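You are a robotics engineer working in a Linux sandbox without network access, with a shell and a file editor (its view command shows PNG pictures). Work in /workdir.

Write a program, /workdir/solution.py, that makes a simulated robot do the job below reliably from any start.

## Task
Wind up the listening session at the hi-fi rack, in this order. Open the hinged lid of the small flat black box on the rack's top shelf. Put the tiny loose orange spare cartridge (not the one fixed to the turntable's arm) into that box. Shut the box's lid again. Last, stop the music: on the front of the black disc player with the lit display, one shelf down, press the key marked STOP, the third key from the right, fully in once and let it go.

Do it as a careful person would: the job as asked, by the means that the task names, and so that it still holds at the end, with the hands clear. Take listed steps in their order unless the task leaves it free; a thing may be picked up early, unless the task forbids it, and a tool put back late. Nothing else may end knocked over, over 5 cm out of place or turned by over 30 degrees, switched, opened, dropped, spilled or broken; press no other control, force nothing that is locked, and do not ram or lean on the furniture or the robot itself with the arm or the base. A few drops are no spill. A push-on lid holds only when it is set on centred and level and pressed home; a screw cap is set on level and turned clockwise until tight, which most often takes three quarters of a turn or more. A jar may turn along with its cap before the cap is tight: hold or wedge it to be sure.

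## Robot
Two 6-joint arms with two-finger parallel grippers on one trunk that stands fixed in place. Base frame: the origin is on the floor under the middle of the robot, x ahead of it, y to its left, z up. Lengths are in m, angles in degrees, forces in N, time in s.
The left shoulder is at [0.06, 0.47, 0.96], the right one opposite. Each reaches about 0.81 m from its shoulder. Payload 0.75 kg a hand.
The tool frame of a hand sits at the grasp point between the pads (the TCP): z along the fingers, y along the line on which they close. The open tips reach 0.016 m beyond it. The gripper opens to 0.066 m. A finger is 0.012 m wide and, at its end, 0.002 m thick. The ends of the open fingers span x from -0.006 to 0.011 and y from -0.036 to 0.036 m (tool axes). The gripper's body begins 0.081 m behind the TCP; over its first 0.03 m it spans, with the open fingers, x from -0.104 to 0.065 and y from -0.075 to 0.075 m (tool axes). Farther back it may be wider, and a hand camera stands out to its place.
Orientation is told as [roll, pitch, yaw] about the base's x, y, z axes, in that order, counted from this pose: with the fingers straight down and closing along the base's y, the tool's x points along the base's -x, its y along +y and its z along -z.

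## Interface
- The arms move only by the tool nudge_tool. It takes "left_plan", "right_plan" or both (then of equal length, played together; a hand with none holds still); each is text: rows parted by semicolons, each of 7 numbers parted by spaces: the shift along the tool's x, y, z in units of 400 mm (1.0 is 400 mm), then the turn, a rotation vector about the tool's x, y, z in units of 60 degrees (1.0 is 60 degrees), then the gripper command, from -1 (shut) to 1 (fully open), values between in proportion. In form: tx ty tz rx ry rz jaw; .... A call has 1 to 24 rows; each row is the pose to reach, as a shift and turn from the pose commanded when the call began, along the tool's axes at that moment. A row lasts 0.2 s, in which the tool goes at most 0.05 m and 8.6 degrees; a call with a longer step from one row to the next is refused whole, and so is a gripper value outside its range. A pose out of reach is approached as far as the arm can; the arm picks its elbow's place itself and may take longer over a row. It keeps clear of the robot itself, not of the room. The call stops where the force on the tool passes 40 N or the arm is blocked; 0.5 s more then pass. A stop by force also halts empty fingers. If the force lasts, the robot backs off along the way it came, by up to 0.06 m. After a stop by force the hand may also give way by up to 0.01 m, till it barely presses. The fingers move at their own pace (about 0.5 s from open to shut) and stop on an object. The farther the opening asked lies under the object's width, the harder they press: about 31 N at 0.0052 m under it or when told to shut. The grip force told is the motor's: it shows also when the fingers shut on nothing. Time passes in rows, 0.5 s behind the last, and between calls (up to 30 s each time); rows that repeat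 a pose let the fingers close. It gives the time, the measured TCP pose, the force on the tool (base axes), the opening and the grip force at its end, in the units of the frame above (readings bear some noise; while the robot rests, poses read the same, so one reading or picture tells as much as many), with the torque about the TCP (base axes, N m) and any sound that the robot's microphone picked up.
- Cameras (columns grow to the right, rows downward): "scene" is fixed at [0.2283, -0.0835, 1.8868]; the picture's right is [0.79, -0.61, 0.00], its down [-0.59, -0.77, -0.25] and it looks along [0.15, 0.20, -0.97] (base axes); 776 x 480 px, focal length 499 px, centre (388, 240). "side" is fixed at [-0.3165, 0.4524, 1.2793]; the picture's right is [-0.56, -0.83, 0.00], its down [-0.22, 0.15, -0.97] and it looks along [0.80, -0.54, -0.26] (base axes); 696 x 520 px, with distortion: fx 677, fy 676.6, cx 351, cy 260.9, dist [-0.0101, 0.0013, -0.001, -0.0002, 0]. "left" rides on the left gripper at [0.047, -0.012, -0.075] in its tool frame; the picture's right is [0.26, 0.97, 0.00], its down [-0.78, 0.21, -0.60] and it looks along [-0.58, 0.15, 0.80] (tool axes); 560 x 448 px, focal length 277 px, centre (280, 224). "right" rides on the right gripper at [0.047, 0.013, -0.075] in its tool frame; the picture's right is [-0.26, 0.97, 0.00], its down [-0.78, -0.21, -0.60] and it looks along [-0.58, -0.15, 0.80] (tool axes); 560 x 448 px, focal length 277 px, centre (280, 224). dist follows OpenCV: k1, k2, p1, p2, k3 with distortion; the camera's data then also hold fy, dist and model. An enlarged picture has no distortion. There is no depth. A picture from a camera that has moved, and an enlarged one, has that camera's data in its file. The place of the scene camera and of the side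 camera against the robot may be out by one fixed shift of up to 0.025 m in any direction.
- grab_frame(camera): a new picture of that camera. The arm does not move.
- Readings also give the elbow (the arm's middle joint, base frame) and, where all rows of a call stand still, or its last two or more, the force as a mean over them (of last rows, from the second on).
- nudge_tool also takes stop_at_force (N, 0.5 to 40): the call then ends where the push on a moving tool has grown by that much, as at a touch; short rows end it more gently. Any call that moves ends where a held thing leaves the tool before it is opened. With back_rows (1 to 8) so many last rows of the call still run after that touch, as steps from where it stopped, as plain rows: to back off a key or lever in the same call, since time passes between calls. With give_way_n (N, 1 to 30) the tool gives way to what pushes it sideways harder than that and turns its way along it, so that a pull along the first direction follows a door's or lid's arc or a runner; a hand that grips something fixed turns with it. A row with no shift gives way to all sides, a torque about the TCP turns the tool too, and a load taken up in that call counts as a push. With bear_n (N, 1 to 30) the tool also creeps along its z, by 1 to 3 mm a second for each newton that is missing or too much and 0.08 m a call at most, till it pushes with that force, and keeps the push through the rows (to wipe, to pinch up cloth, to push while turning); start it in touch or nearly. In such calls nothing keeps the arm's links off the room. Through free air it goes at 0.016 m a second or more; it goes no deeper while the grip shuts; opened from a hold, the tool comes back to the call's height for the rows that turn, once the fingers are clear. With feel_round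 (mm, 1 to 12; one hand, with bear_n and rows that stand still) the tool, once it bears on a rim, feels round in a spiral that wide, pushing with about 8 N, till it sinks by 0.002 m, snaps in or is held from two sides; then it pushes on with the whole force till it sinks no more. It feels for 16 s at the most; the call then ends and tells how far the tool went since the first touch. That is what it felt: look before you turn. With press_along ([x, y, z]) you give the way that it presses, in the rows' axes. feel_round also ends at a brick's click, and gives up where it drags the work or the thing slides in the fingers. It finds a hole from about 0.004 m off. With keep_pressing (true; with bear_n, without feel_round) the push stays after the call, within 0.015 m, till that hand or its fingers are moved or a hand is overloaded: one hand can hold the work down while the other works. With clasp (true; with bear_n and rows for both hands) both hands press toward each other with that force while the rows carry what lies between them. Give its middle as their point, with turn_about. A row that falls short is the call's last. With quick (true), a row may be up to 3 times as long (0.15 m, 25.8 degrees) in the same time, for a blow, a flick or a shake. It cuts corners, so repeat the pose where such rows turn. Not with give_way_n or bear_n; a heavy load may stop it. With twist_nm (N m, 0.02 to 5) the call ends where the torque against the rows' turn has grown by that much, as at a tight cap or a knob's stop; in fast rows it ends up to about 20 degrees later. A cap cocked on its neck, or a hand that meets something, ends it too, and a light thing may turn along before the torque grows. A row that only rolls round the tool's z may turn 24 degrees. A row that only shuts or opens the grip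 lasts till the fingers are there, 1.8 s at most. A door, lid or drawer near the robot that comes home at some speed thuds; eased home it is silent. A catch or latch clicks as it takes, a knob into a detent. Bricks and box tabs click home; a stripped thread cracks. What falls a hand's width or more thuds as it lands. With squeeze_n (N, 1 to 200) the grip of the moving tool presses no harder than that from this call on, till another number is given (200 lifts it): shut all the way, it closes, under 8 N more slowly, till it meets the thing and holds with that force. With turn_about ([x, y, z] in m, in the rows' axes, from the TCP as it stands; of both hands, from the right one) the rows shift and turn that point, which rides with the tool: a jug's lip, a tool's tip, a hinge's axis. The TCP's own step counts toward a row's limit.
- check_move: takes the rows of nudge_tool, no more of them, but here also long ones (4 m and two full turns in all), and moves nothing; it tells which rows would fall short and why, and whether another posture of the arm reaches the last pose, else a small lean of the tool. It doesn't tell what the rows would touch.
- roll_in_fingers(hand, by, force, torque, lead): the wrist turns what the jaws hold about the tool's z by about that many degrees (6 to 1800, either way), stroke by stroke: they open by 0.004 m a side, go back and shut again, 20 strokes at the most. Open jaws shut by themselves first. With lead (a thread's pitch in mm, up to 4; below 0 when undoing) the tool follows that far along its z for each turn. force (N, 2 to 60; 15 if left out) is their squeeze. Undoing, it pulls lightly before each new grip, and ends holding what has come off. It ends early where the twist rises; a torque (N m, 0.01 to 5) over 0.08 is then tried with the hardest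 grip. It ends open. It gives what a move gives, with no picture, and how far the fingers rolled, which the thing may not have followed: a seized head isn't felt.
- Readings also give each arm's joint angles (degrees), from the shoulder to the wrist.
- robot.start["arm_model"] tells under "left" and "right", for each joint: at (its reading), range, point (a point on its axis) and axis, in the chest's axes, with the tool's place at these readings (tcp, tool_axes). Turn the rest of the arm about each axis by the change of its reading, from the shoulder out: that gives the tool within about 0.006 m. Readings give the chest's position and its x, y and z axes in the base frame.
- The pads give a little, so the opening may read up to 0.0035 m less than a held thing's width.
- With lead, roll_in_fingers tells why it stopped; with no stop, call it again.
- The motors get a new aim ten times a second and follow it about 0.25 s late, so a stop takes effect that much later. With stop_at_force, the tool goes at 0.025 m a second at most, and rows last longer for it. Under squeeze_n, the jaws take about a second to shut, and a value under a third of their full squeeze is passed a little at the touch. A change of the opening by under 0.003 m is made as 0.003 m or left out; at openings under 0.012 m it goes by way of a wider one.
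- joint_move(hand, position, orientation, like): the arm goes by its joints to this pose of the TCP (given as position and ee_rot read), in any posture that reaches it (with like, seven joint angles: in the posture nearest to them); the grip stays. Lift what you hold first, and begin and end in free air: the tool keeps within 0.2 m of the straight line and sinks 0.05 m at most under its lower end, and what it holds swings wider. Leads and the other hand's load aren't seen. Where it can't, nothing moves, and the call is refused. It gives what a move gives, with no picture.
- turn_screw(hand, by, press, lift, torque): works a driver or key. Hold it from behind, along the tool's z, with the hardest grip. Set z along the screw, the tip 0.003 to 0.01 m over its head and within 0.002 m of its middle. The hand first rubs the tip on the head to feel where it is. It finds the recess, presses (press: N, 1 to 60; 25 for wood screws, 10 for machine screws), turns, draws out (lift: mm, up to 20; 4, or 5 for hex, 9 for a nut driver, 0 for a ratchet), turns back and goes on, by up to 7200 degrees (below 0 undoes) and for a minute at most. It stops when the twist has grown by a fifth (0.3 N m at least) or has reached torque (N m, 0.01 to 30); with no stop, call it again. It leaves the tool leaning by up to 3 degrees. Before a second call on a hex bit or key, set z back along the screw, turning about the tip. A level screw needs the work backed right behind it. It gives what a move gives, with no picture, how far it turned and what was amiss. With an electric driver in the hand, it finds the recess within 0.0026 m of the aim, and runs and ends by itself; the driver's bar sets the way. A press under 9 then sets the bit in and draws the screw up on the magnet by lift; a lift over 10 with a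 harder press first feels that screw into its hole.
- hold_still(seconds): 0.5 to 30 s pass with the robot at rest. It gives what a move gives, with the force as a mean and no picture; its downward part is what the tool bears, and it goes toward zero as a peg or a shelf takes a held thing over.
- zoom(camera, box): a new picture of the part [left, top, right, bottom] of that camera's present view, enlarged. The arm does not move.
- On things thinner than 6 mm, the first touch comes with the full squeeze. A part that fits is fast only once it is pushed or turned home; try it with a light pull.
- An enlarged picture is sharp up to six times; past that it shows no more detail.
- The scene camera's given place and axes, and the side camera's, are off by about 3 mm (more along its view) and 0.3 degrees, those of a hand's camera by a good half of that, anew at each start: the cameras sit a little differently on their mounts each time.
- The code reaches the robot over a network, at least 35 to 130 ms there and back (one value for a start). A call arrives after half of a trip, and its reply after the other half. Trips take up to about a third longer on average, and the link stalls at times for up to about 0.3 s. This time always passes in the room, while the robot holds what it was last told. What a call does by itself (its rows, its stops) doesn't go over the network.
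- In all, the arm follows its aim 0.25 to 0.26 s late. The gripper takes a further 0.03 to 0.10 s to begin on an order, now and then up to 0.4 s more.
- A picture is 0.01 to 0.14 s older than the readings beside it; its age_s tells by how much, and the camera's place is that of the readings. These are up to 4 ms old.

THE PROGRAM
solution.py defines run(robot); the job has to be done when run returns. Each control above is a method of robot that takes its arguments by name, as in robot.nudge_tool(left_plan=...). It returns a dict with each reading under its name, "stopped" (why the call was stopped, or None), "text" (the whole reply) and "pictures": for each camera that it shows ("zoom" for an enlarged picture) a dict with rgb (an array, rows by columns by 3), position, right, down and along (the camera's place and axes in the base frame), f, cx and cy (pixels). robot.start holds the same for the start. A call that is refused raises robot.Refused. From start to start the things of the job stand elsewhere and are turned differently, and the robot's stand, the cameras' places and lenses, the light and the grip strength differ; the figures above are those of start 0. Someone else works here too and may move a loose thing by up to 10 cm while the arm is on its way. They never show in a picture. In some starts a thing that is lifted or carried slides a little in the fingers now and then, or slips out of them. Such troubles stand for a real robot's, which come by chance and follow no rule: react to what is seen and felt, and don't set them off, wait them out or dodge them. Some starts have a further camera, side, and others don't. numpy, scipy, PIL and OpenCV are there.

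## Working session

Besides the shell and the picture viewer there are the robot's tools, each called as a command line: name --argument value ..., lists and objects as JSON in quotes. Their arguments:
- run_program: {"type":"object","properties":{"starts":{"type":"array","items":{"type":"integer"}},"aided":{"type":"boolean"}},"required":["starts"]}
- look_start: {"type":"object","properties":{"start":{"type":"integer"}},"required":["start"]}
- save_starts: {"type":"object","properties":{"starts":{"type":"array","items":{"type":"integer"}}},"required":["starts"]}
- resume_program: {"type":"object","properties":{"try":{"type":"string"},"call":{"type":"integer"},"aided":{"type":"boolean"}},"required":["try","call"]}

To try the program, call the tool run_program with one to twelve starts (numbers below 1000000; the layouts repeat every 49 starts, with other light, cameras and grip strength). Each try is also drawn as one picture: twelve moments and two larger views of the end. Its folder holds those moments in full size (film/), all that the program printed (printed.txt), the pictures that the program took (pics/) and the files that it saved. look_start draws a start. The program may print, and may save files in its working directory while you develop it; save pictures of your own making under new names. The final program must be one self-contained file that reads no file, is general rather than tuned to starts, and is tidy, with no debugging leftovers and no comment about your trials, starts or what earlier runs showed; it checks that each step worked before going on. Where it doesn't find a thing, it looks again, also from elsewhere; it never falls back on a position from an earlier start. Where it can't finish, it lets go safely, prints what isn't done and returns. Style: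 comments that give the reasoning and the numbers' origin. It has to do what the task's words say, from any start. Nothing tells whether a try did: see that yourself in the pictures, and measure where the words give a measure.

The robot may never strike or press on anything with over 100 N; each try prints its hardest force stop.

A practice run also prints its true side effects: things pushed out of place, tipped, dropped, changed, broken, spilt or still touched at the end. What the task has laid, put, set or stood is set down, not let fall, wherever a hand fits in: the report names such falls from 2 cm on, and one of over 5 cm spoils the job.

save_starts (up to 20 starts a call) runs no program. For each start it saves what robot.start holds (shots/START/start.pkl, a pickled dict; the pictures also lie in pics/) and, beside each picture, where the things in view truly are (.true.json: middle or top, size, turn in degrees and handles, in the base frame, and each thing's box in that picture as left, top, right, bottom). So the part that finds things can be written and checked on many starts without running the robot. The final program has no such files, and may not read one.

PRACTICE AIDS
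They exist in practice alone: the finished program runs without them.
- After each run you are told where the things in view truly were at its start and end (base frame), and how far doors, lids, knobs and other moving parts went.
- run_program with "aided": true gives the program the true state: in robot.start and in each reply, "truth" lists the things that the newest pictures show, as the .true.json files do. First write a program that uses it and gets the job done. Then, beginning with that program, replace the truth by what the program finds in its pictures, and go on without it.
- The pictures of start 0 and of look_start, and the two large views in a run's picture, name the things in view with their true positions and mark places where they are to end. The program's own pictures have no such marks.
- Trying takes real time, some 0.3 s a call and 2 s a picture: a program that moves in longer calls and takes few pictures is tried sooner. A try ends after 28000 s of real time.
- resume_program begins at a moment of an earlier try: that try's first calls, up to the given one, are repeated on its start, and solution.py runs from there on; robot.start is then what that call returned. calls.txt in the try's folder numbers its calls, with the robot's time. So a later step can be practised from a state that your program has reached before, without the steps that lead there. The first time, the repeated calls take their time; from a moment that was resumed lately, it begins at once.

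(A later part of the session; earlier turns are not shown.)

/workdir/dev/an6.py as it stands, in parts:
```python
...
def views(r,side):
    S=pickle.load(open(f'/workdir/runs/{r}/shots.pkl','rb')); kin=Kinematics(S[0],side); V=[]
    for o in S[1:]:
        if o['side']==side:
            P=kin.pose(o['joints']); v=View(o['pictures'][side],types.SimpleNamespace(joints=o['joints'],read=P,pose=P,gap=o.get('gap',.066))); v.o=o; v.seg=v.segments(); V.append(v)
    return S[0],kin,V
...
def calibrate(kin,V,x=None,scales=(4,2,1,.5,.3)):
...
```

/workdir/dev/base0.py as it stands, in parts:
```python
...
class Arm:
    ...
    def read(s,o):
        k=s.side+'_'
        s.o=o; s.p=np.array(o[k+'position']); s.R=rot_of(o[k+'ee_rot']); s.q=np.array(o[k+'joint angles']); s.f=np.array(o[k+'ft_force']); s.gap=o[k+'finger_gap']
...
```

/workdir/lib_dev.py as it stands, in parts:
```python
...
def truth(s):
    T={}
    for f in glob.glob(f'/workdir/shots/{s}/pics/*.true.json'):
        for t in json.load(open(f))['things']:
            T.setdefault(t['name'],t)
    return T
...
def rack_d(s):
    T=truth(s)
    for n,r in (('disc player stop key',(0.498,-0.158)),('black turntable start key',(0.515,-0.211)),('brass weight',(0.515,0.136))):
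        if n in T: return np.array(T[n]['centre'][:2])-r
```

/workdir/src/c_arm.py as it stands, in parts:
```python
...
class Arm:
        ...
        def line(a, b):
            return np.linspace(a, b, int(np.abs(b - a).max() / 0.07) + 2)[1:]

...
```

```bash
cd /workdir; cat dev/an6.py; echo ------; cat dev/vis0.py | cut -c1-200; echo ------; cat dev/dbg.py; echo -----; cat dev/load.py; echo ----; cat dev/fake.py
```

```text
exec(open('/workdir/dev/load.py').read())
import time,types
def views(r,side):
    S=pickle.load(open(f'/workdir/runs/{r}/shots.pkl','rb')); kin=Kinematics(S[0],side); V=[]
    for o in S[1:]:
        if o['side']==side:
            P=kin.pose(o['joints']); v=View(o['pictures'][side],types.SimpleNamespace(joints=o['joints'],read=P,pose=P,gap=o.get('gap',.066))); v.o=o; v.seg=v.segments(); V.append(v)
    return S[0],kin,V
PRIOR=np.radians([1,.6,.6,2.5,2.5,4])
def slant(seg):
    mid=seg.sum(1); mid/=np.linalg.norm(mid,axis=1,keepdims=True)
    n=np.cross(mid[:,None],np.eye(3)); s=np.linalg.norm(n,axis=2); half=(seg[:,1]-seg[:,0])/2; L=np.linalg.norm(half,axis=1)
    return (n@half[:,:,None])[...,0]/(s*L[:,None]),s,L
def calibrate(kin,V,x=None,scales=(4,2,1,.5,.3)):
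    idx=np.concatenate([[i]*len(v.seg) for i,v in enumerate(V)]).astype(int); seg=np.concatenate([v.seg@v.mount.R.T for v in V]); Q=np.array([v.joints for v in V]); ar=np.arange(len(idx))
    world=lambda x:seg@np.swapaxes(kin.chain(Q+x)[0],1,2)[idx]
    x=np.zeros(6) if x is None else x
    for sc in scales:
        for it in range(3):
            a,s,L=slant(world(x)); k=np.argmin(np.abs(a)+(s<.25),1); sig=np.hypot(np.radians(sc),0.25/277/L); w=1/sig/(1+(a[ar,k]/sig/1.5)**2)
            x=least_squares(lambda x:np.r_[slant(world(x))[0][ar,k]*w*.8,x/PRIOR],x,x_scale=PRIOR,max_nfev=3).x
    return x,idx,k,np.abs(a[ar,k])<2*sig,world(x)
if __name__=='__main__':
  for r in ('019_start3','019_start29'):
    for side in('left','right'):
        t0=time.time(); st,kin,V=views(r,side); x,idx,k,ok,_=calibrate(kin,V)
        print(r,side,np.degrees(x).round(2),'segs',len(k),'in',[int((ok&(k==j)).sum()) for j in range(3)],'%.1fs'%(time.time()-t0))
        rs=np.random.default_rng(0); D=[]
        for t in range(6):
            sub=rs.choice(len(V),5,replace=False); y=calibrate(kin,[V[i] for i in sub])[0]
            D.append(max(kin.pose(v.joints+x).apart(kin.pose(v.joints+y)) for v in V))
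        print('   5-view subsets: worst mm/deg',(np.array(D)*[1000,1]).round(1).tolist())
        E_=[]
        for v in V:
            y=calibrate(kin,[v],x,(1,.5,.3))[0]; E_.append(np.degrees(turn_vector(kin.pose(v.joints+y).R@kin.pose(v.joints+x).R.T)))
        print('   per view rot rms',np.sqrt((np.array(E_)**2).mean(0)).round(2),'max',np.abs(E_).max(0).round(2))
------
class Pic:
    def __init__(s,p):
        s.rgb=p['rgb']; s.c=np.array(p['position'],float); U,_,V=np.linalg.svd(np.array([p['right'],p['down'],p['along']],float).T); s.R=U@V
        s.f=p['f']; s.pp=np.array([p['cx'],p['cy']]); s.log=np.log(s.rgb.astype(np.float32)+12.); s.free=np.ones(s.rgb.shape[:2],np.uint8)
    def px(s,X):
        d=(np.asarray(X,float)-s.c)@s.R
        return s.pp+s.f*d[...,:2]/np.maximum(d[...,2:],1e-3)
    def ray(s,uv):
        uv=np.asarray(uv,float); return np.concatenate([(uv-s.pp)/s.f,np.ones(uv.shape[:-1]+(1,))],-1)@s.R.T
    def on_plane(s,uv,z):
        d=s.ray(uv); return s.c+d*((z-s.c[2])/d[...,2:])
    def at(s,img,uv):
        m=(np.asarray(uv)-.5).astype(np.float32)
        return cv2.remap(img,m[...,0],m[...,1],cv2.INTER_LINEAR,borderMode=cv2.BORDER_REPLICATE)
    def seen(s,uv):
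        m=np.clip(np.floor(uv),-1,[s.free.shape[1],s.free.shape[0]]).astype(int)+1
        return np.pad(s.free,1)[m[...,1],m[...,0]]>0
    def mask_fingers(s,p,R,gap,grow=4):
        for sg in(-1,1):
            X=FINGER*[1,sg,1]+[0,sg*gap/2,0]
            cv2.fillConvexPoly(s.free,cv2.convexHull(np.clip(s.px(X@R.T+p),-5000,5000).astype(np.int32)),0)
        s.free=cv2.erode(s.free,np.ones((2*grow+1,)*2,np.uint8))
FINGER=np.array([[-.005,0,.016],[.008,0,.016],[-.005,.003,.016],[.008,.003,.016],[-.037,0,-.05],[.021,0,-.045],[-.037,.026,-.05],[.021,.026,-.045],[-.03,0,-.066],[.014,0,-.066],[.014,.028,-.066],[-.03
def bitmap(text): return np.array([np.unpackbits(np.frombuffer(bytes.fromhex(r),np.uint8)) for r in text.split()],np.float32)
LABEL=bitmap('000000000000000000000000000000 000000000000000000000000000000 00000000000000000000000c000000 00000000000000000000000c000000 0000000000000000000c000c000000 0000000100000000000c000c000000 
def Rz(a): return Rv([0,0,a])
def patch(pic,img,R,t,w,h,res):
    U,V=np.meshgrid((np.arange(w)-(w-1)/2)*res,-(np.arange(h)-(h-1)/2)*res)
    uv=pic.px(t+U[...,None]*R[:,0]+V[...,None]*R[:,1])
    return pic.at(img,uv),pic.seen(uv)
def blur(a,s): return cv2.GaussianBlur(a,(0,0),s)
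def find_label(pic,centre,radius,R0=np.eye(3)):
    """returns score, pixel positions of 4 label points"""
    g=pic.log[...,:2].mean(-1); res=0.001; n=int(2*radius/res)+80
    top,ok=patch(pic,g,R0,centre,n,n,res); top=blur(top,1.0)
    top=np.where(ok,top-cv2.morphologyEx(top,cv2.MORPH_OPEN,np.ones((15,15),np.uint8)),0).astype(np.float32)
    T=blur(cv2.resize(np.pad(LABEL,((72,72),(24,24))),None,fx=.5,fy=.5,interpolation=cv2.INTER_AREA),1.3)
    best=[]
    for a in range(0,360,6):
        t=cv2.warpAffine(T,cv2.getRotationMatrix2D((41.5,41.5),a,1),(84,84))
        m=cv2.warpAffine(np.pad(np.ones((32,76),np.float32),((26,26),(4,4))),cv2.getRotationMatrix2D((41.5,41.5),a,1),(84,84))
        t=(t-(t*m).sum()/m.sum())*m
        s1=cv2.matchTemplate(top,m,cv2.TM_CCORR); s2=cv2.matchTemplate(top*top,m,cv2.TM_CCORR)
        r=cv2.matchTemplate(top,t,cv2.TM_CCORR)/np.sqrt((np.maximum(s2-s1*s1/m.sum(),0)+m.sum()*0.01**2)*(t*t).sum())
        _,v,_,(x,y)=cv2.minMaxLoc(r); best.append((v,a,(x+41.5-(n-1)/2)*res,-(y+41.5-(n-1)/2)*res))
    best.sort(reverse=True); tried=[]; out=(0,None)
    for v,a,x,y in best:
        if any(abs((a-b+180)%360-180)<20 and np.hypot(x-p,y-q)<.02 for b,p,q in tried): continue
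        for b in(a,a+180):
            tried.append((b,x,y)); r=fit_label(pic,R0@Rz(np.radians(b)),centre+R0@[x,y,0])
            if r[0]>out[0]: out=r
        if len(tried)>=6 or out[0]>.8: break
    return out
LABEL_PTS=np.array([[-.024,-.003,.034],[.024,-.003,.034],[.024,.003,.034],[-.024,.003,.034]])
def fit_label(pic,R,t):
    g=pic.log[...,:2].mean(-1); res=.0005
    img,ok=patch(pic,g,R,t,200,80,res); T=np.pad(LABEL,10)
    soft=max(0.8,0.6*np.linalg.norm(t-pic.c)/pic.f/res); out=(0,None)
    for k in(1,.9,1.1):
        W=np.array([[k,0,99.5-69.5*k],[0,k,39.5-21.5*k]],np.float32)
        try:
            for s in(3,1.5,.5):
                v,W=cv2.findTransformECC(blur(T,np.hypot(s,soft)),blur(img,s),W,cv2.MOTION_AFFINE,(3,40,1e-4),ok.astype(np.uint8),1)
        except cv2.error: continue
        if v>out[0] and .5<np.linalg.det(W[:,:2])<1.8:
            q=np.c_[69.5+LABEL_PTS[:,0]/res,21.5-LABEL_PTS[:,1]/res,np.ones(4)]@W.T
            out=(v,pic.px(t+np.outer((q[:,0]-99.5)*res,R[:,0])-np.outer((q[:,1]-39.5)*res,R[:,1])))
        if out[0]>.85: break
    return out
def cuboid_edges(lo,hi,eye,bevel=0.0005):
    """edges of a cuboid that border a face turned to the eye"""
    lo=np.array(lo)+bevel; hi=np.array(hi)-bevel; out=[]
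    for ax in range(3):
        b,c=(ax+1)%3,(ax+2)%3
        for i in(0,1):
            for j in(0,1):
                vis=[eye[b]>hi[b] if i else eye[b]<lo[b], eye[c]>hi[c] if j else eye[c]<lo[c]]
                if any(vis):
                    p=lo.copy(); p[b]=(lo,hi)[i][b]; p[c]=(lo,hi)[j][c]; q=p.copy(); q[ax]=hi[ax]; out.append((p,q,ax,i,j,all(vis)))
    return out
def box_edges(eye):
    out=[]
    for p,q,ax,i,j,inner in cuboid_edges((-.06,-.037,0),(.06,.037,.034),eye):
        p=p.copy();q=q.copy()
        if ax==2: q[2]=.026
        elif p[2]>.02:
            for e in(p,q):
                if e[0]<0: e[0]-=.002
        out.append((p,q))
    return out
def edge_offsets(pic,A,B,reach):
    """best straight edge near the image segment A-B: points, normal, strength"""
    L=np.linalg.norm(B-A); 
    if L<12 or L>3000: return None
    d=(B-A)/L; n=np.array([-d[1],d[0]]); s=np.linspace(.06,.94,int(np.clip(L/1.5,10,120))); P=A+np.outer(s,B-A)
    ok=pic.seen(P)&pic.seen(P+n*min(reach,4))&pic.seen(P-n*min(reach,4))
    if ok.sum()<8: return None
    s=s[ok];P=P[ok]; st=max(.5,reach/14); m=int(np.ceil(reach/st)); off=np.arange(-m,m+1)*st; w=max(1.,st*1.2)
    G=lambda o:pic.at(pic.log,P[:,None]+(off+o)[None,:,None]*n)
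    D=(G(w*.6)+G(w*1.4)-G(-w*.6)-G(-w*1.4))/2
    D=np.concatenate([D.mean(-1,keepdims=True),2*(D[...,:1]-D[...,1:2]),D[...,1:2]-D[...,2:]],-1)
    D=cv2.blur(D,(1,7)); E=np.sqrt(np.linalg.norm(D,axis=-1))
    k=(s-s[0])/(s[-1]-s[0]); i0,i1=np.meshgrid(np.arange(2*m+1),np.arange(2*m+1),indexing='ij')
    S=cv2.remap(E,(i0.reshape(-1,1)*(1-k)+i1.reshape(-1,1)*k).astype(np.float32),np.tile(np.arange(len(s),dtype=np.float32),(i0.size,1)),cv2.INTER_LINEAR).mean(1).reshape(i0.shape)
    Sw=S*(1-.2*((i0-m)**2+(i1-m)**2)/(2*m*m))
    a,b=np.unravel_index(Sw.argmax(),S.shape); near=(abs(i0-a)<=1)&(abs(i1-b)<=1); ww=np.maximum(S-S[a,b]*.85,0)*near
    o0,o1=((ww*i0).sum()/ww.sum()-m)*st,((ww*i1).sum()/ww.sum()-m)*st
    return s[[0,-1]],np.array([P[0]+o0*n,P[-1]+o1*n]),n,S[a,b]/np.median(S),np.linalg.norm(P[-1]-P[0])
def solve_pose(pic,R,t,points,lines,prior,sig_r,sig_t):
    from scipy.optimize import least_squares
    R0,t0=prior
    def res(x):
        Rn=Rv(x[:3])@R; tn=t+x[3:]; r=[]
        for X,uv,w in points: r.append(((pic.px(X@Rn.T+tn)-uv)*w).ravel())
        for X,uv,n,w in lines:
            e=(pic.px(X@Rn.T+tn)-uv)@n*w; r.append(e/np.sqrt(np.sqrt(1+(e*e).mean()/2)))
        r.append(rv(Rn@R0.T)/sig_r); r.append((tn-t0)/sig_t)
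        return np.concatenate(r)
    o=least_squares(res,np.zeros(6),x_scale=[.01]*3+[.001]*3,method='lm')
    return Rv(o.x[:3])@R,t+o.x[3:]
def fit_box(pic,R,t,label,sig_r=np.radians([4,4,10]),sig_t=.02,reaches=(.005,.003,.0015,.001),dbg=None):
    prior=(R,t); pts=[] if label is None else [(LABEL_PTS,label,1.2)]
    if pts: R,t=solve_pose(pic,R,t,pts,[],prior,sig_r,sig_t)
    for reach in reaches:
        lines=[]
        for p,q in box_edges(R.T@(pic.c-t)):
            X=np.array([p,q])@R.T+t; depth=(X.mean(0)-pic.c)@pic.R[:,2]; mm=pic.f/depth*.001
            e=edge_offsets(pic,*pic.px(X),max(2,reach*1000*mm))
            if e is None: continue
            s,uv,n,k,L=e; lines.append((p+np.outer(s,q-p),uv,n,min(1,L/60)**.5/max(.7,.5*mm)))
        R,t=solve_pose(pic,R,t,pts,lines,prior,sig_r,sig_t)
    err=[np.abs((pic.px(X@R.T+t)-uv)@n).max() for X,uv,n,w in lines]
    return R,t,err
def draw_box(pic,R,t,path,k=2):
    im=cv2.resize((255*(pic.rgb[...,::-1]/255.)**.6).astype(np.uint8),None,fx=k,fy=k,interpolation=cv2.INTER_CUBIC)
    im[cv2.resize(pic.free,None,fx=k,fy=k,interpolation=cv2.INTER_NEAREST)==0,0]+=40
    uv=[]
    for p,q in box_edges(R.T@(pic.c-t)):
        P=pic.px(np.linspace(p,q,12)@R.T+t)*k; uv.append(P)
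        for a in P: cv2.circle(im,tuple(np.clip(a-.5,-9999,9999).round().astype(int).tolist()),1,(0,255,0),-1)
    uv=np.concatenate(uv); lo=np.maximum(uv.min(0)-30,0).astype(int); hi=(uv.max(0)+30).astype(int)
    cv2.imwrite(path,im[lo[1]:hi[1],lo[0]:hi[0]])
NDBG=[0]
def hand_pic(robot,A):
    o=shot(robot,A.side); pic=Pic(o['pictures'][A.side]); pic.mask_fingers(A.p,A.R,A.gap); return pic,o
def see_box(robot,A,prev=None,label=True):
    pic,o=hand_pic(robot,A); lab=None; sc=0
    if prev is None:
        b=tr(o,'stylus box'); R,t=Rz(np.radians(b['yaw']+90)),np.array(b['centre'])-[0,0,.013]
        sc,lab=find_label(pic,t+[0,0,.034],.08); P=pic.on_plane(lab,.92); d=P[1]+P[2]-P[0]-P[3]
        R,t,err=fit_box(pic,Rz(np.arctan2(d[1],d[0])),P.mean(0)-[0,0,.034],lab)
    else:
        R,t=prev
        if label:
            sc,lab=find_label(pic,t+R[:,2]*.034,.04,R)
            if sc<.75: lab=None
        R,t,err=fit_box(pic,R,t,lab,sig_r=np.radians([2,2,4]),sig_t=.008)
    b=tr(o,'stylus box'); t0=np.array(b['centre'])-[0,0,.013]; R0=Rz(np.radians(b['yaw']+90)); E=R0@R.T
    print('see %.2f'%sc,'hidden rot',np.degrees(rv(E)).round(1),'tcp',((t0+E@(A.p-t)-A.p)*1000).round(1),'err %.1f'%np.mean(err))
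    draw_box(pic,R,t,'dbg%02d.png'%NDBG[0],2); NDBG[0]+=1
    return R,t
------

import pickle
np.set_printoptions(precision=4,suppress=True,linewidth=160)
SHOTS=[]
def tr(o,name):
    for t in o.get('truth',[]):
        if t['name']==name: return t
def state(o):
    b=tr(o,'stylus box'); l=tr(o,'stylus box lid')
    return 'box %s yaw %s tilt %s lid %s'%(b and b['centre'],b and b['yaw'],b and b['tilt'],l and l['now'])
def true_rack(o):
    w=tr(o,'brass weight')['centre']; return Pose(np.eye(3),[w[0]-0.037,w[1]+0.058,SHELF_Z])
def dump(): pickle.dump(SHOTS,open('shots.pkl','wb'))
-----
import sys,pickle; sys.path.insert(0,'/workdir')
import glob
for _f in sorted(glob.glob('/workdir/src/*.py')): exec(compile(open(_f).read(),_f,'exec'))
exec(open('/workdir/dev/dbg.py').read())
----
import sys; sys.path.insert(0,'/workdir')
import numpy as np, time
from lib_dev import start, truth
class Fake:
    """kinematic stand-in: goes exactly where it is told"""
    class Refused(Exception): pass
    def __init__(s,n,G):
        s.start=start(n); s.start['truth']=list(truth(n).values()); s.G=G; s.o={k:v for k,v in s.start.items() if k!='pictures'}; s.K={a:G['Kinematics'](s.start,a) for a in('left','right')}; s.rows=0
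    def put(s,side,P):
        G=s.G; K=s.K[side]; q=K.solve(P,np.radians(s.o[side+'_joint angles'])[K.used]); a=np.zeros(7); a[K.used]=np.degrees(q)
        s.o=dict(s.o); s.o.update({side+'_position':P.p,side+'_ee_rot':G['Rotation'].from_matrix(P.R@G['FINGERS_DOWN']).as_euler('xyz',degrees=True),side+'_joint angles':a})
    def get(s,side): G=s.G; return G['Pose'](G['Rotation'].from_euler('xyz',s.o[side+'_ee_rot'],degrees=True).as_matrix()@G['FINGERS_DOWN'],s.o[side+'_position'])
    def joint_move(s,hand,position,orientation,like):
        G=s.G; s.put(hand,G['Pose'](G['Rotation'].from_euler('xyz',orientation,degrees=True).as_matrix()@G['FINGERS_DOWN'],position)); return s.o
    def nudge_tool(s,left_plan=None,right_plan=None,**kw):
        G=s.G; side='left' if left_plan else 'right'; P0=s.get(side)
        for r in (left_plan or right_plan).split(';'):
            r=np.array(r.split(),float); s.put(side,P0@G['Pose'](G['turn'](np.radians(r[3:6]*60)),r[:3]*.4)); s.rows+=1
        s.o[side+'_finger_gap']=(r[6]+1)*.033
        return s.o
    def grab_frame(s,camera): return dict(s.o)
if __name__=='__main__':
    G={}; exec(open('/workdir/solution.py').read(),G); G['SAG']*=0; G['FRICTION']*=0; G['dump']=lambda:0
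    for n in map(int,sys.argv[1:]):
        t=time.time(); f=Fake(n,G); G['run'](f); print(n,'rows',f.rows,'%.1fs'%(time.time()-t))
```

```bash
cd /workdir; cat dev/p1.py; echo ------; cat dev/an10.py; echo ------; cat dev/e10.py; echo -----; cat dev/e11.py; echo ----; cat lib_dev.py; cat dev/mont.py
```

```text
def run(robot):
    room=Room(true_rack(robot.start)); K=room.rack
    b=tr(robot.start,'stylus box'); room.loose['box']=(Pose(yawed(b['yaw']+90),b['centre']),(-.065,-.04,-.013),(.065,.04,.025))
    L=Arm(robot,'left',room); R=Arm(robot,'right',room); L.other=R; R.other=L
    tip=Z*TIP_Z; SHOTS.append({k:v for k,v in robot.start.items()})
    R.go(Pose(aim(0,80),[0.25,-0.5,1.2]))
    def views(A,V):
        for x,y,z,h,d,r in V:
            P=with_point_at(K@[x,y,z],aim(h,d,r),tip); q=A.posture(P)
            if q is None or A.clearance(q)<0.02: print('skip',x,y,z,h,d,r,q is not None and A.clearance(q)); continue
            path=A.route(q); st=A.follow(path)
            o=robot.grab_frame(camera=A.side); o['side']=A.side; o['last']=path[-1]-path[-2] if len(path)>1 else path[-1]-A.q; o['joints']=A.joints; o['view']=(x,y,z,h,d,r); SHOTS.append(o)
            e=(A.pose.p-P.p)*1000
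            if st or np.abs(e).max()>3: print(A.side,len(path),e.round(1),st)
    views(L,[(-.08,.05,.28,0,75,0),(-.05,.0,.26,-30,60,0),(-.06,.12,.2,-20,70,0),(-.05,.1,.15,-45,50,0),(0,.1,.10,-45,50,0),(.04,.1,.1,-70,50,0),(.04,.1,.10,-95,50,0),(0,.1,.10,-45,50,0),
       (.04,.14,.15,-90,45,-45),(.05,.16,.12,-90,30,-90),(.05,.17,.08,-90,12,-90),(.05,.17,.03,-90,-4,-90),(.05,.19,.06,-90,-4,-90),(.05,.17,.03,-90,-4,-90),(.05,.16,.12,-90,30,-90),
       (-.08,.05,.12,-30,40,0),(-.07,-.05,.08,-20,45,0),(-.07,-.12,.06,-15,40,0),(-.08,-.2,.06,-25,35,0),(-.1,-.1,.2,-30,70,0),(-.08,.05,.28,0,75,0)])
    L.go(Pose(aim(0,80),[0.25,0.5,1.2]))
    views(R,[(-.08,-.45,.28,0,75,0),(-.08,-.3,.25,30,65,0),(-.1,-.35,.15,0,55,0),(-.07,-.35,.06,0,40,0),(-.07,-.25,.06,20,35,0),(-.07,-.3,.06,-15,35,0),(-.07,-.35,.06,0,40,0),
       (-.1,-.35,-.05,0,45,0),(-.08,-.35,-.12,0,35,0),(-.06,-.35,-.16,10,30,0),(-.06,-.35,-.16,0,30,60),(-.06,-.35,-.16,0,30,-60),(-.08,-.45,.28,0,75,0)])
    dump()
------
__name__='x'; exec(open('/workdir/dev/an6.py').read())
res=.0005
def vote(ax,u0,u1,z0,z1,sets):
    U,W=np.meshgrid(np.arange(u0,u1,res),np.arange(z1,z0,-res)); acc=np.zeros(U.shape); o=1-ax
    for K,kin,V,x,idx,k,ok,wd in sets:
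        for i,v in enumerate(V):
            c=K.inv()@(kin.pose(v.joints+x)@v.mount).p; one=np.zeros(U.shape)
            for s in wd[(idx==i)&(k==ax)&ok]:
                m=s.sum(0); d=np.array([m[o],m[2]]); d/=np.linalg.norm(d); L=np.linalg.norm(s[0]-s[1])
                t=(U-c[o])*d[0]+(W-c[2])*d[1]; e=(U-c[o])*d[1]-(W-c[2])*d[0]
                along=c[ax]+t*m[ax]/np.hypot(m[o],m[2]); inside=(along>-.05)&(along<.42) if ax==0 else (along>-.5)&(along<.02)
                one+=min(L,.5)*np.exp(-.5*(e/.0008)**2)*(t>0)*inside
            acc+=np.minimum(one,.5)
    im=cv2.applyColorMap((255*acc/acc.max()).astype(np.uint8),cv2.COLORMAP_INFERNO)
    mx=(acc==cv2.dilate(acc,np.ones((9,9))))&(acc>.4*acc.max())
    print('axis',ax,sorted([(round(U[a,b]*1e3,1),round(W[a,b]*1e3,1),round(acc[a,b],1)) for a,b in zip(*np.nonzero(mx))],key=lambda t:-t[2])[:22].__repr__().replace('np.float64',''))
    for u in np.arange(-.1,.15,.02):
        for z in np.arange(-.3,.2,.02): cv2.circle(im,(int(round((u-u0)/res)),int(round((z1-z)/res))),1,(0,255,0) if abs(u)>1e-4 and abs(z)>1e-4 else (255,255,255),-1)
    return im
sets=[]
for r in ('019_start3','019_start29'):
    for side in('left','right'):
        st,kin,V=views(r,side); c=calibrate(kin,V); sets.append((true_rack(st),kin,V,*c)); print(np.degrees(c[0]).round(2))
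ims=[vote(0,-.06,.13,-.05,.18,[s]) for s in sets[::2]]+[vote(1,-.06,.13,-.05,.18,[s]) for s in sets[::2]]
cv2.imwrite('pics/m.png',np.hstack(ims))
------
def turn(robot,L):
    tip=np.array([0.008,0,0.016]); H0=-45; D=50
    b=true_box(robot.start)[1]
    wgo(L,b+[-0.05,0.05,0.15],aim(H0,D),tip,jaw=1); calib(robot,L)
    for k in range(4):
        b=true_box(L.o)[1]; a0=byaw(L.o)
        if a0<-80: break
        wgo(L,b+[-0.01,0.02,0.08],aim(H0,D),tip); b=true_box(L.o)[1]
        wgo(L,b+[0,0.0,0.042],aim(H0,D),tip,jaw=0.85)
        wgo(L,b+[0,0,0.018],aim(H0,D),tip,step=0.008)
        da=max(-48,-92-a0); x0,x1=(0.48,0.53) if b[0]<0.505 else (0.53,0.48)
        P=[(x1,0.272,0.33),(x0,0.272,0.67),(x1,0.272,1)]+([(x0,0.272,1)] if x1<.5 else [])
        wpath(L,[([x,y,0.886+0.018],aim(H0+a*da,D)) for x,y,a in P],tip,step=0.008,turn=4)
        wgo(L,[0.53,0.275,0.886+0.07],aim(H0+da,D),tip); short(L,'up')
def run(robot):
    L=CArm(robot,'left'); turn(robot,L)
    b=true_box(L.o)[1]; mid=np.array([0.002,0,0.016]); x=b[0]
    wgo(L,[x,0.33,1.03],aim(-90,45,0),mid,jaw=1)
    wgo(L,[x,0.35,1.0],aim(-90,30,-90),mid); calib(robot,L)
    wgo(L,[x,0.36,0.97],aim(-90,10,-90),mid)
    R=aim(-90,-4,-90); z=0.886+0.019
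    wgo(L,[x,0.35,z+.02],R,mid,jaw=-1); wgo(L,[x,0.34,z],R,mid); short(L,'front')
    wgo(L,[x,0.314,z],R,mid,step=0.005); short(L,'touch')
    wgo(L,[x,0.296,z],R,mid,step=0.005); short(L,'push')
    h=[x,0.314,0.905]; side(robot,h,0.05)
    for g in (0.013,0.018,0.024,0.032,0.045):
        wgo(L,[x,0.296,z+max(0,g/2-0.008)],R,mid,step=0.003,jaw=g/0.033-1); short(L,'g%.3f'%g); side(robot,h,0.05)
    dump()
-----
def turn(robot,L):
    tip=np.array([0.008,0,0.016]); H0=-45; D=50
    b=true_box(robot.start)[1]
    wgo(L,b+[-0.05,0.05,0.15],aim(H0,D),tip,jaw=1); calib(robot,L)
    for k in range(4):
        b=true_box(L.o)[1]; a0=byaw(L.o)
        if a0<-80: break
        wgo(L,b+[-0.01,0.02,0.08],aim(H0,D),tip); b=true_box(L.o)[1]
        wgo(L,b+[0,0.0,0.042],aim(H0,D),tip,jaw=0.85)
        wgo(L,b+[0,0,0.018],aim(H0,D),tip,step=0.008)
        da=max(-48,-92-a0); x0,x1=(0.48,0.53) if b[0]<0.505 else (0.53,0.48)
        P=[(x1,0.272,0.33),(x0,0.272,0.67),(x1,0.272,1)]+([(x0,0.272,1)] if x1<.5 else [])
        wpath(L,[([x,y,0.886+0.018],aim(H0+a*da,D)) for x,y,a in P],tip,step=0.008,turn=4)
        wgo(L,[0.53,0.275,0.886+0.07],aim(H0+da,D),tip); short(L,'up')
def run(robot):
    L=CArm(robot,'left'); turn(robot,L)
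    b=true_box(L.o)[1]; mid=np.array([0.002,0,0.016]); x=b[0]
    wgo(L,[x,0.33,1.03],aim(-90,45,0),mid,jaw=1)
    wgo(L,[x,0.35,1.0],aim(-90,30,-90),mid); calib(robot,L)
    wgo(L,[x,0.36,0.97],aim(-90,10,-90),mid)
    R=aim(-90,-4,-90); z=0.886+0.021
    wgo(L,[x,0.35,z+.02],R,mid,jaw=-1); wgo(L,[x,0.34,z],R,mid); short(L,'front')
    wgo(L,[x,0.305,z],R,mid,step=0.008); short(L,'push')
    h=[x,0.28,0.93]
    wgo(L,[x,0.305,z+0.008],R,mid,step=0.003,jaw=0.032/0.033-1); short(L,'g32'); print(L.o['text'][-200:])
    wgo(L,[x,0.335,z+0.008],R,mid,step=0.01); short(L,'back'); shot(robot,'left')
    R=aim(-90,5,-90); z=0.912+0.005
    wgo(L,[x,0.335,z],R,mid,jaw=-1,hold=4); shot(robot,'left')
    wgo(L,[x,0.30,z],R,mid,step=0.006); short(L,'in')
    wgo(L,[x,0.30,z+0.02],R,mid,step=0.006); short(L,'lift')
    wgo(L,[x,0.30,z],R,mid,step=0.006); short(L,'down')
    wgo(L,[x,0.295,z+0.015],R,mid,step=0.006,jaw=0); short(L,'half')
    wgo(L,[x,0.295,z+0.031],aim(-90,15,-90),mid,step=0.006,jaw=1); short(L,'full'); shot(robot,'left'); side(robot,h,0.12)
    low=np.array([0.002,0.033,0.016])
    for y,zz,d in ((0.29,0.908,25),(0.27,0.903,30),(0.255,0.900,32),(0.245,0.900,32),(0.235,0.900,32)):
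        wgo(L,[x,y,zz],aim(-90,d,-90),low,step=0.006); short(L,'y%.3f'%y)
    shot(robot,'left'); side(robot,h,0.12)
    wgo(L,[x,0.30,0.96],aim(-90,32,-90),low,step=0.01); short(L,'out'); shot(robot,'left')
    dump()
----
import json, pickle, glob, numpy as np
def truth(s):
    T={}
    for f in glob.glob(f'/workdir/shots/{s}/pics/*.true.json'):
        for t in json.load(open(f))['things']:
            T.setdefault(t['name'],t)
    return T
def start(s): return pickle.load(open(f'/workdir/shots/{s}/start.pkl','rb'))
def proj(p,X):
    d=np.atleast_2d(np.array(X,float))-p['position']; z=d@p['along']
    return np.stack([p['cx']+p['f']*(d@p['right'])/z, p['cy']+p['f']*(d@p['down'])/z],-1)
def back(p,uv,z=None,axis=2):
    uv=np.atleast_2d(np.array(uv,float))
    d=np.outer((uv[:,0]-p['cx'])/p['f'],p['right'])+np.outer((uv[:,1]-p['cy'])/p['f'],p['down'])+np.array(p['along'])
    t=(z-p['position'][axis])/d[:,axis]
    return np.array(p['position'])+d*t[:,None]
def corners(t):
    a=np.radians(t['yaw']); R=np.array([[np.cos(a),-np.sin(a),0],[np.sin(a),np.cos(a),0],[0,0,1]])
    s=np.array([[i,j,k] for i in(-.5,.5) for j in (-.5,.5) for k in (-.5,.5)])*t['size']
    return s@R.T+t['centre']
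def loadpic(path):
    import cv2
    p={k:(np.array(v) if isinstance(v,list) else v) for k,v in json.load(open(path.replace('.png','.json'))).items()}
    p['rgb']=cv2.imread(path)[...,::-1].copy(); return p
def rack_d(s):
    T=truth(s)
    for n,r in (('disc player stop key',(0.498,-0.158)),('black turntable start key',(0.515,-0.211)),('brass weight',(0.515,0.136))):
        if n in T: return np.array(T[n]['centre'][:2])-r
import sys,cv2,glob,numpy as np
# usage: mont.py cols width files...
n=int(sys.argv[1]); w=int(sys.argv[2]); fs=sys.argv[3:]
ims=[]
for f in fs:
    i=cv2.imread(f); h=int(w*0.76); k=min(w/i.shape[1],h/i.shape[0])
    i=cv2.resize(i,None,fx=k,fy=k,interpolation=cv2.INTER_AREA if k<1 else cv2.INTER_CUBIC)
    if 'film' not in f and 'dbg' not in f: i=(255*(i/255.)**0.65).astype(np.uint8)
    c=np.zeros((h,w,3),np.uint8); c[:i.shape[0],:i.shape[1]]=i[:h,:w]
    cv2.putText(c,f.split('/')[-1][:-4],(3,14),0,.5,(0,255,0)); ims.append(c)
while len(ims)%n: ims.append(ims[0]*0)
cv2.imwrite('/workdir/pics/m.png',np.vstack([np.hstack(ims[i:i+n]) for i in range(0,len(ims),n)]))
```

View /workdir/start0/pics/000_scene.png

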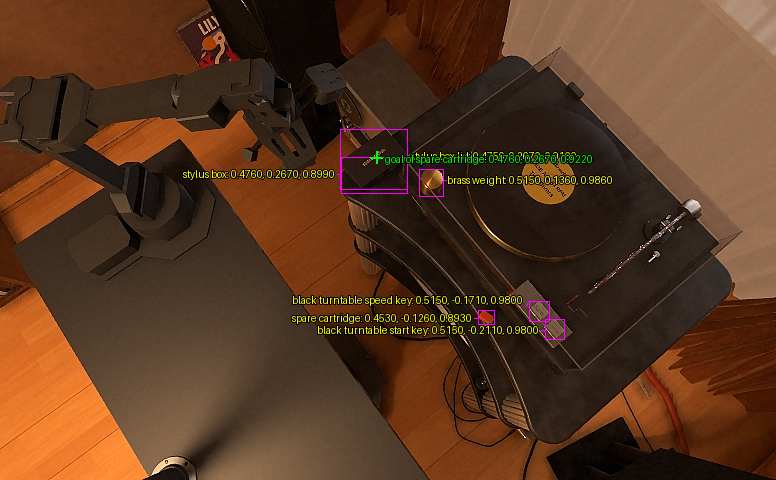

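View /workdir/start0/pics/000_side.png

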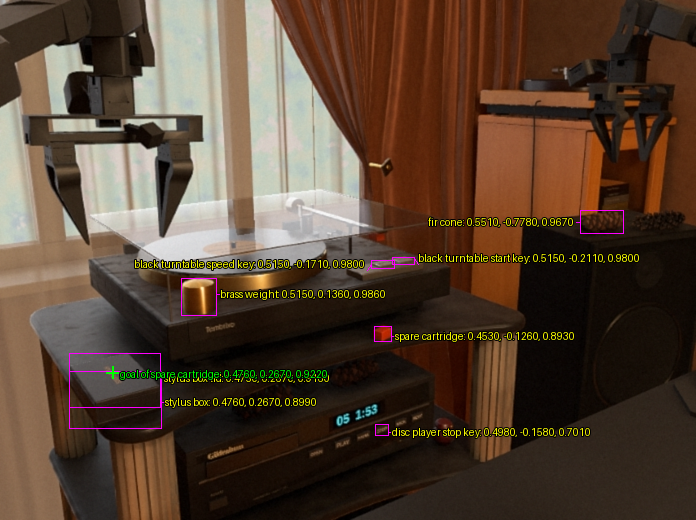

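```bash
cd /workdir; for i in 4 5 6 7 8 9; do echo "--- e$i"; cat dev/e$i.py | cut -c1-170 | head -24; done; ls runs | tr '\n' ' '
```

```text
--- e4
def run(robot):
    L=CArm(robot,'left'); 
    def H(): 
        o=robot.grab_frame(camera='left'); return np.array(tr(o,'stylus box lid')['handles'][0])
    h=np.array(tr(robot.start,'stylus box lid')['handles'][0])
    R=aim(-12,0,90)
    tip=np.array([0.0025,0.034*np.sign(-R[2,1]),0.016])
    def at(X): return X-R@tip
    B=lambda: tr(L.o,'stylus box')
    L.cgo(at(h+[-0.05,0,0.08]),R,jaw=1); 
    L.cgo(at(h+[-0.03,0,-0.008]),R)
    h=H()
    L.cgo(at(h+[-0.03,0,-0.014]),R)
    b0=B()['centre']
    for dx in np.arange(-0.025,0.02,0.003):
        L.cgo(at(h+[dx,0,-0.014]),R,step=0.004,hold=1)
        if abs(B()['centre'][0]-b0[0])>0.0015: break
    print('touch',dx)
    for dz in np.arange(-0.012,0.016,0.002):
        dx+=0.0005
        L.cgo(at(h+[dx,0,dz]),R,step=0.004,hold=1); 
        if B()['tilt']>=3 or tr(L.o,'stylus box lid')['now']>2: break
    print('%.3f'%dz,L.p,state(L.o))
    L.cgo(at(h+[dx+0.003,0,dz-0.014]),R,step=0.004,hold=1); print(state(L.o))
--- e5
def run(robot):
    zoom_at(robot,'side',[0.55,0.15,0.92],0.16)
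    p=robot.start
    zoom_at(robot,'side',np.array(p['left_position'])+[0,0,0.08],0.19)
    zoom_at(robot,'side',np.array(p['right_position'])+[0,0,0.08],0.19)
    zoom_at(robot,'scene',np.array(p['left_position'])+[0,0,0.08],0.19)
--- e6
def run(robot):
    L=CArm(robot,'left'); b=np.array(tr(robot.start,'stylus box')['centre']); b[2]=0.92
    camp=np.array([0.047,-0.012,-0.075]); look=np.array([-0.42,0.12,0.9]); look/=np.linalg.norm(look)
    for head,dip,roll,dist in ((0,90,0,0.25),(-10,105,0,0.23),(-30,80,0,0.24),(-30,60,0,0.33),(-50,70,40,0.26),(-40,50,90,0.28),(-60,40,90,0.27),(-20,40,90,0.3),(-20,70,5
        R=aim(head,dip,roll); p=b-R@(look*dist+camp); p[2]=max(p[2],1.06)
        try: L.cgo(p,R,jaw=1)
        except AssertionError as e: print('limit',head,dip,roll); continue
        o=shot(robot,'left'); 
        if tr(o,'stylus box'): b=np.array(tr(o,'stylus box')['centre']); b[2]=0.92
        if dip==105: SHOTS.append(('zoom','zoom',zoom_at(robot,'left',b,0.1,o['pictures']['left'])))
    dump()
--- e7
def run(robot):
    L=CArm(robot,'left'); b=np.array(tr(robot.start,'stylus box')['centre']); b[2]=0.886
    B=(np.eye(3),b)
    def to(X,R,tip,**kw):
        Rw=B[0]@R; L.cgo(B[1]+B[0]@X-Rw@tip,Rw,**kw)
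    low=np.array([0.002,-0.033,0.016]); mid=np.array([0.002,0,0.016])
    print(aim(0,0,90))
    to([-0.11,0,0.10],aim(-10,30,90),mid,jaw=1); B=see_box(robot,L)
    to([-0.09,0,0.075],aim(-5,10,90),mid); B=see_box(robot,L,B)
    R=aim(0,-5,90)
    to([-0.08,0,0.06],R,mid); B=see_box(robot,L,B)
    to([-0.08,0,0.045],R,mid,jaw=-1,hold=4)
    to([-0.075,0,0.020],R,mid); L.cshow('low')
    to([-0.057,0,0.020],R,mid,step=0.003); L.cshow('in')
    h=b+[-0.06,0,0.02]; zoom_at(robot,'side',h,0.06); shot(robot,'left')
    for g,dz,dx in ((0.013,0.0,0.0),(0.019,0.001,0.001),(0.026,0.003,0.002),(0.034,0.006,0.003)):
        to([-0.057+dx,0,0.020+dz],R,mid,step=0.003,jaw=g/0.033-1); print(L.gap,state(L.o)); zoom_at(robot,'side',h,0.06)
    dump()
--- e8
def run(robot):
    L=CArm(robot,'left'); tip=np.array([0.008,0,0.016])
    b=true_box(robot.start)[1]
    wgo(L,b+[-0.05,0.05,0.15],aim(-35,50),tip,jaw=1); calib(robot,L)
    wgo(L,b+[0,0.0,0.045],aim(-35,50),tip); b=true_box(L.o)[1]
    wgo(L,b+[-0.01,0.02,0.07],aim(-35,50),tip); calib(robot,L); b=true_box(L.o)[1]
    wgo(L,b+[0,0.0,0.045],aim(-35,50),tip); short(L,'above')
    for z in (0.034,0.028):
        wgo(L,b+[0,0,z],aim(-35,50),tip,step=0.004); short(L,'z%.3f'%z)
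    side(robot,b)
    for x,y,a in ((0.0,0.028,0),(0.0,0.028,15),(0.0,0.028,30),(0.0,0.028,45)):
        wgo(L,b+[x,y,0.028],aim(-35-a,50),tip,step=0.005,turn=4); short(L,'a%d'%a)
    side(robot,b)
    wgo(L,b+[0,0.035,0.07],aim(-80,50),tip); short(L,'up')
    dump()
--- e9
def run(robot):
    L=CArm(robot,'left'); tip=np.array([0.008,0,0.016]); H0=-45; D=50
    b=true_box(robot.start)[1]
    wgo(L,b+[-0.05,0.05,0.15],aim(H0,D),tip,jaw=1); calib(robot,L)
    for k in range(4):
        b=true_box(L.o)[1]; a0=byaw(L.o)
        if a0<-80: break
        wgo(L,b+[-0.01,0.02,0.08],aim(H0,D),tip); calib(robot,L); b=true_box(L.o)[1]
        wgo(L,b+[0,0.0,0.042],aim(H0,D),tip,jaw=0.85)
        wgo(L,b+[0,0,0.018],aim(H0,D),tip,step=0.008); short(L,'press')
        da=max(-45,-90-a0)
        for x,y,a in ((0.53,0.272,0.33),(0.48,0.272,0.67),(0.53,0.272,1)):
            wgo(L,[x,y,0.886+0.018],aim(H0+a*da,D),tip,step=0.008,turn=4); short(L,'a%d'%(a*da))
        wgo(L,[0.53,0.275,0.886+0.07],aim(H0+da,D),tip); short(L,'up')
    dump()
003_start0 004_start0 005_start4 006_start4 007_start4 008_start10 008_start16 008_start3 009_start2 010_start3 010_start4 011_start4 012_start8 013_start8 014_start8 015_start8 016_start8 017_start8 018_start8 019_start29 019_start3 
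```

```bash
cd /workdir; python3 -c "
from lib_dev import *
T=truth(8)
for n in ('stylus box','stylus box lid','spare cartridge','disc player stop key'): print(T[n])
for s in range(30):
    T=truth(s); d=rack_d(s); b=T.get('stylus box'); c=T.get('spare cartridge'); o=np.array([.478,.194])+d
    print(s,d.round(3),'box',b and (np.array(b['centre'][:2])-o).round(3),b and b['yaw'],'cart',c and (np.array(c['centre'][:2])-o).round(3),c and c['yaw'])
"; ls runs/018*/ runs/018*/film | head -40
```

```text
{'name': 'stylus box', 'centre': [0.48, 0.245, 0.899], 'size': [0.074, 0.12, 0.026], 'yaw': -90.0, 'tilt': 0, 'foot_top_z': [0.886, 0.912], 'box': [129, 419, 267, 478]}
{'name': 'stylus box lid', 'centre': [0.479, 0.245, 0.916], 'handles': [[0.418, 0.245, 0.916]], 'moves': 'turns', 'axis': [0.0, 1.0, 0.0], 'pivot': [0.54, 0.245, 0.912], 'now': -0.0, 'shut_open': [0.0, 105.0], 'box': [129, 387, 267, 455]}
{'name': 'spare cartridge', 'centre': [0.453, -0.16, 0.893], 'size': [0.016, 0.028, 0.015], 'yaw': -21.0, 'tilt': 0, 'foot_top_z': [0.886, 0.901], 'box': [375, 298, 394, 313]}
{'name': 'disc player stop key', 'centre': [0.498, -0.158, 0.701], 'handles': [[0.496, -0.158, 0.701]], 'moves': 'slides', 'axis': [1.0, 0.0, 0.0], 'now': -0.0, 'shut_open': [0.0, 0.002], 'box': [352, 403, 361, 416]}
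0 [0. 0.] box [-0.002  0.073] -90.0 cart [-0.025 -0.32 ] -163.0
1 [ 0.   -0.05] box [0.06  0.071] -85.0 cart [-0.029 -0.323] 110.0
2 [-0.1 -0.1] box [0.013 0.073] 85.0 cart [-0.021 -0.274] -90.0
3 [0.   0.05] box [0.002 0.051] -90.0 cart [-0.026 -0.319] 14.0
4 [ 0.   -0.05] box [0.002 0.051] -90.0 cart [-0.026 -0.303] -14.0
5 [-0.15  0.05] box [0.061 0.071] -83.0 cart [-0.021 -0.274] -90.0
6 [0.05 0.05] box [-0.026  0.062] -77.0 cart [-0.025 -0.31 ] 1.0
7 [-0.1 -0.1] box [0.033 0.065] -103.0 cart [-0.021 -0.274] -90.0
8 [0. 0.] box [0.002 0.051] -90.0 cart [-0.025 -0.354] -21.0
9 [-0.05 -0.05] box [0.017 0.075] 94.0 cart [-0.021 -0.274] -90.0
10 [0. 0.] box [0.002 0.051] -90.0 cart [-0.024 -0.289] 169.0
11 [0. 0.] box [0.069 0.057] -96.0 cart [-0.024 -0.312] -174.0
12 [0. 0.] box [0.024 0.064] -86.0 cart [-0.027 -0.366] 161.0
13 [-0.05 -0.05] box [0.002 0.051] -90.0 cart [-0.026 -0.227] -7.0
14 [0. 0.] box [0.013 0.065] -97.0 cart [-0.021 -0.274] -90.0
15 [0.   0.05] box [0.015 0.06 ] -85.0 cart [-0.027 -0.175] 94.0
16 [0.05 0.05] box [0.002 0.051] -90.0 cart [-0.027 -0.196] 1.0
17 [0.   0.05] box [0.033 0.062] -96.0 cart [-0.026 -0.24 ] -175.0
18 [-0.15 -0.05] box [0.002 0.051] -90.0 cart [-0.024 -0.322] -159.0
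19 [-0.05  0.  ] box [0.002 0.051] -90.0 cart [-0.026 -0.267] 176.0
20 [-0.1  0.1] box [0.053 0.056] 83.0 cart [-0.024 -0.325] -168.0
21 [-0.15 -0.05] box [0.002 0.051] -90.0 cart [-0.024 -0.316] -166.0
22 [0.05 0.  ] box [0.04  0.069] 98.0 cart [-0.022 -0.158] -5.0
23 [-0.05 -0.05] box [-0.006  0.058] 96.0 cart [-0.021 -0.274] -90.0
24 [-0.05 -0.15] box [0.002 0.051] -90.0 cart [-0.022 -0.349] -2.0
25 [ 0.05 -0.05] box [0.002 0.051] -90.0 cart [-0.024 -0.268] 179.0
26 [-0.05  0.05] box [0.002 0.051] -90.0 cart [-0.025 -0.36 ] 164.0
27 [0.05 0.  ] box [0.004 0.063] 101.0 cart [-0.021 -0.274] -90.0
28 [ 0.   -0.05] box [-0.008  0.057] -91.0 cart [-0.021 -0.274] -90.0
29 [ 0.05 -0.05] box [0.002 0.051] -90.0 cart [-0.028 -0.374] -12.0
runs/018_start8/:
calls.txt
dbg00.png
dbg01.png
film
film.png
log.pkl
pics
printed.txt
shots.pkl
solution.py

runs/018_start8/film:
00_0s.png
01_5s.png
02_14s.png
03_19s.png
04_26s.png
05_31s.png
06_44s.png
07_50s.png
08_56s.png
09_63s.png
10_70s.png
11_70s.png
```

```bash
cd /workdir; cat > dev/an11.py <<'EOF'
__name__='x'; exec(open('/workdir/dev/an6.py').read())
import sys
def pic(v,k=1): return np.ascontiguousarray((255*(v.rgb[...,::-1]/255.)**.6).astype(np.uint8))
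st,kin,V=views('019_start29','left'); x,idx,k,ok,wd=calibrate(kin,V)
ims=[]
for i in (0,1,2,3,6,10,12,16,19):
    v=V[i]; im=pic(v)
    for s,kk,o in zip(v.seg,k[idx==i],ok[idx==i]):
        p=(v.centre+v.f*s[:,:2]/s[:,2:]).astype(int)
        cv2.line(im,tuple(p[0].tolist()),tuple(p[1].tolist()),[(0,0,255),(0,255,0),(255,100,0)][kk] if o else (128,128,128),1)
    im=np.ascontiguousarray(im[::-1,::-1]); cv2.putText(im,str(v.o['view']),(3,14),0,.5,(0,255,255)); ims.append(im)
cv2.imwrite('pics/m.png',np.vstack([np.hstack(ims[i:i+3]) for i in (0,3,6)]))
EOF
python3 dev/an11.py
```

```text
(no output)
```

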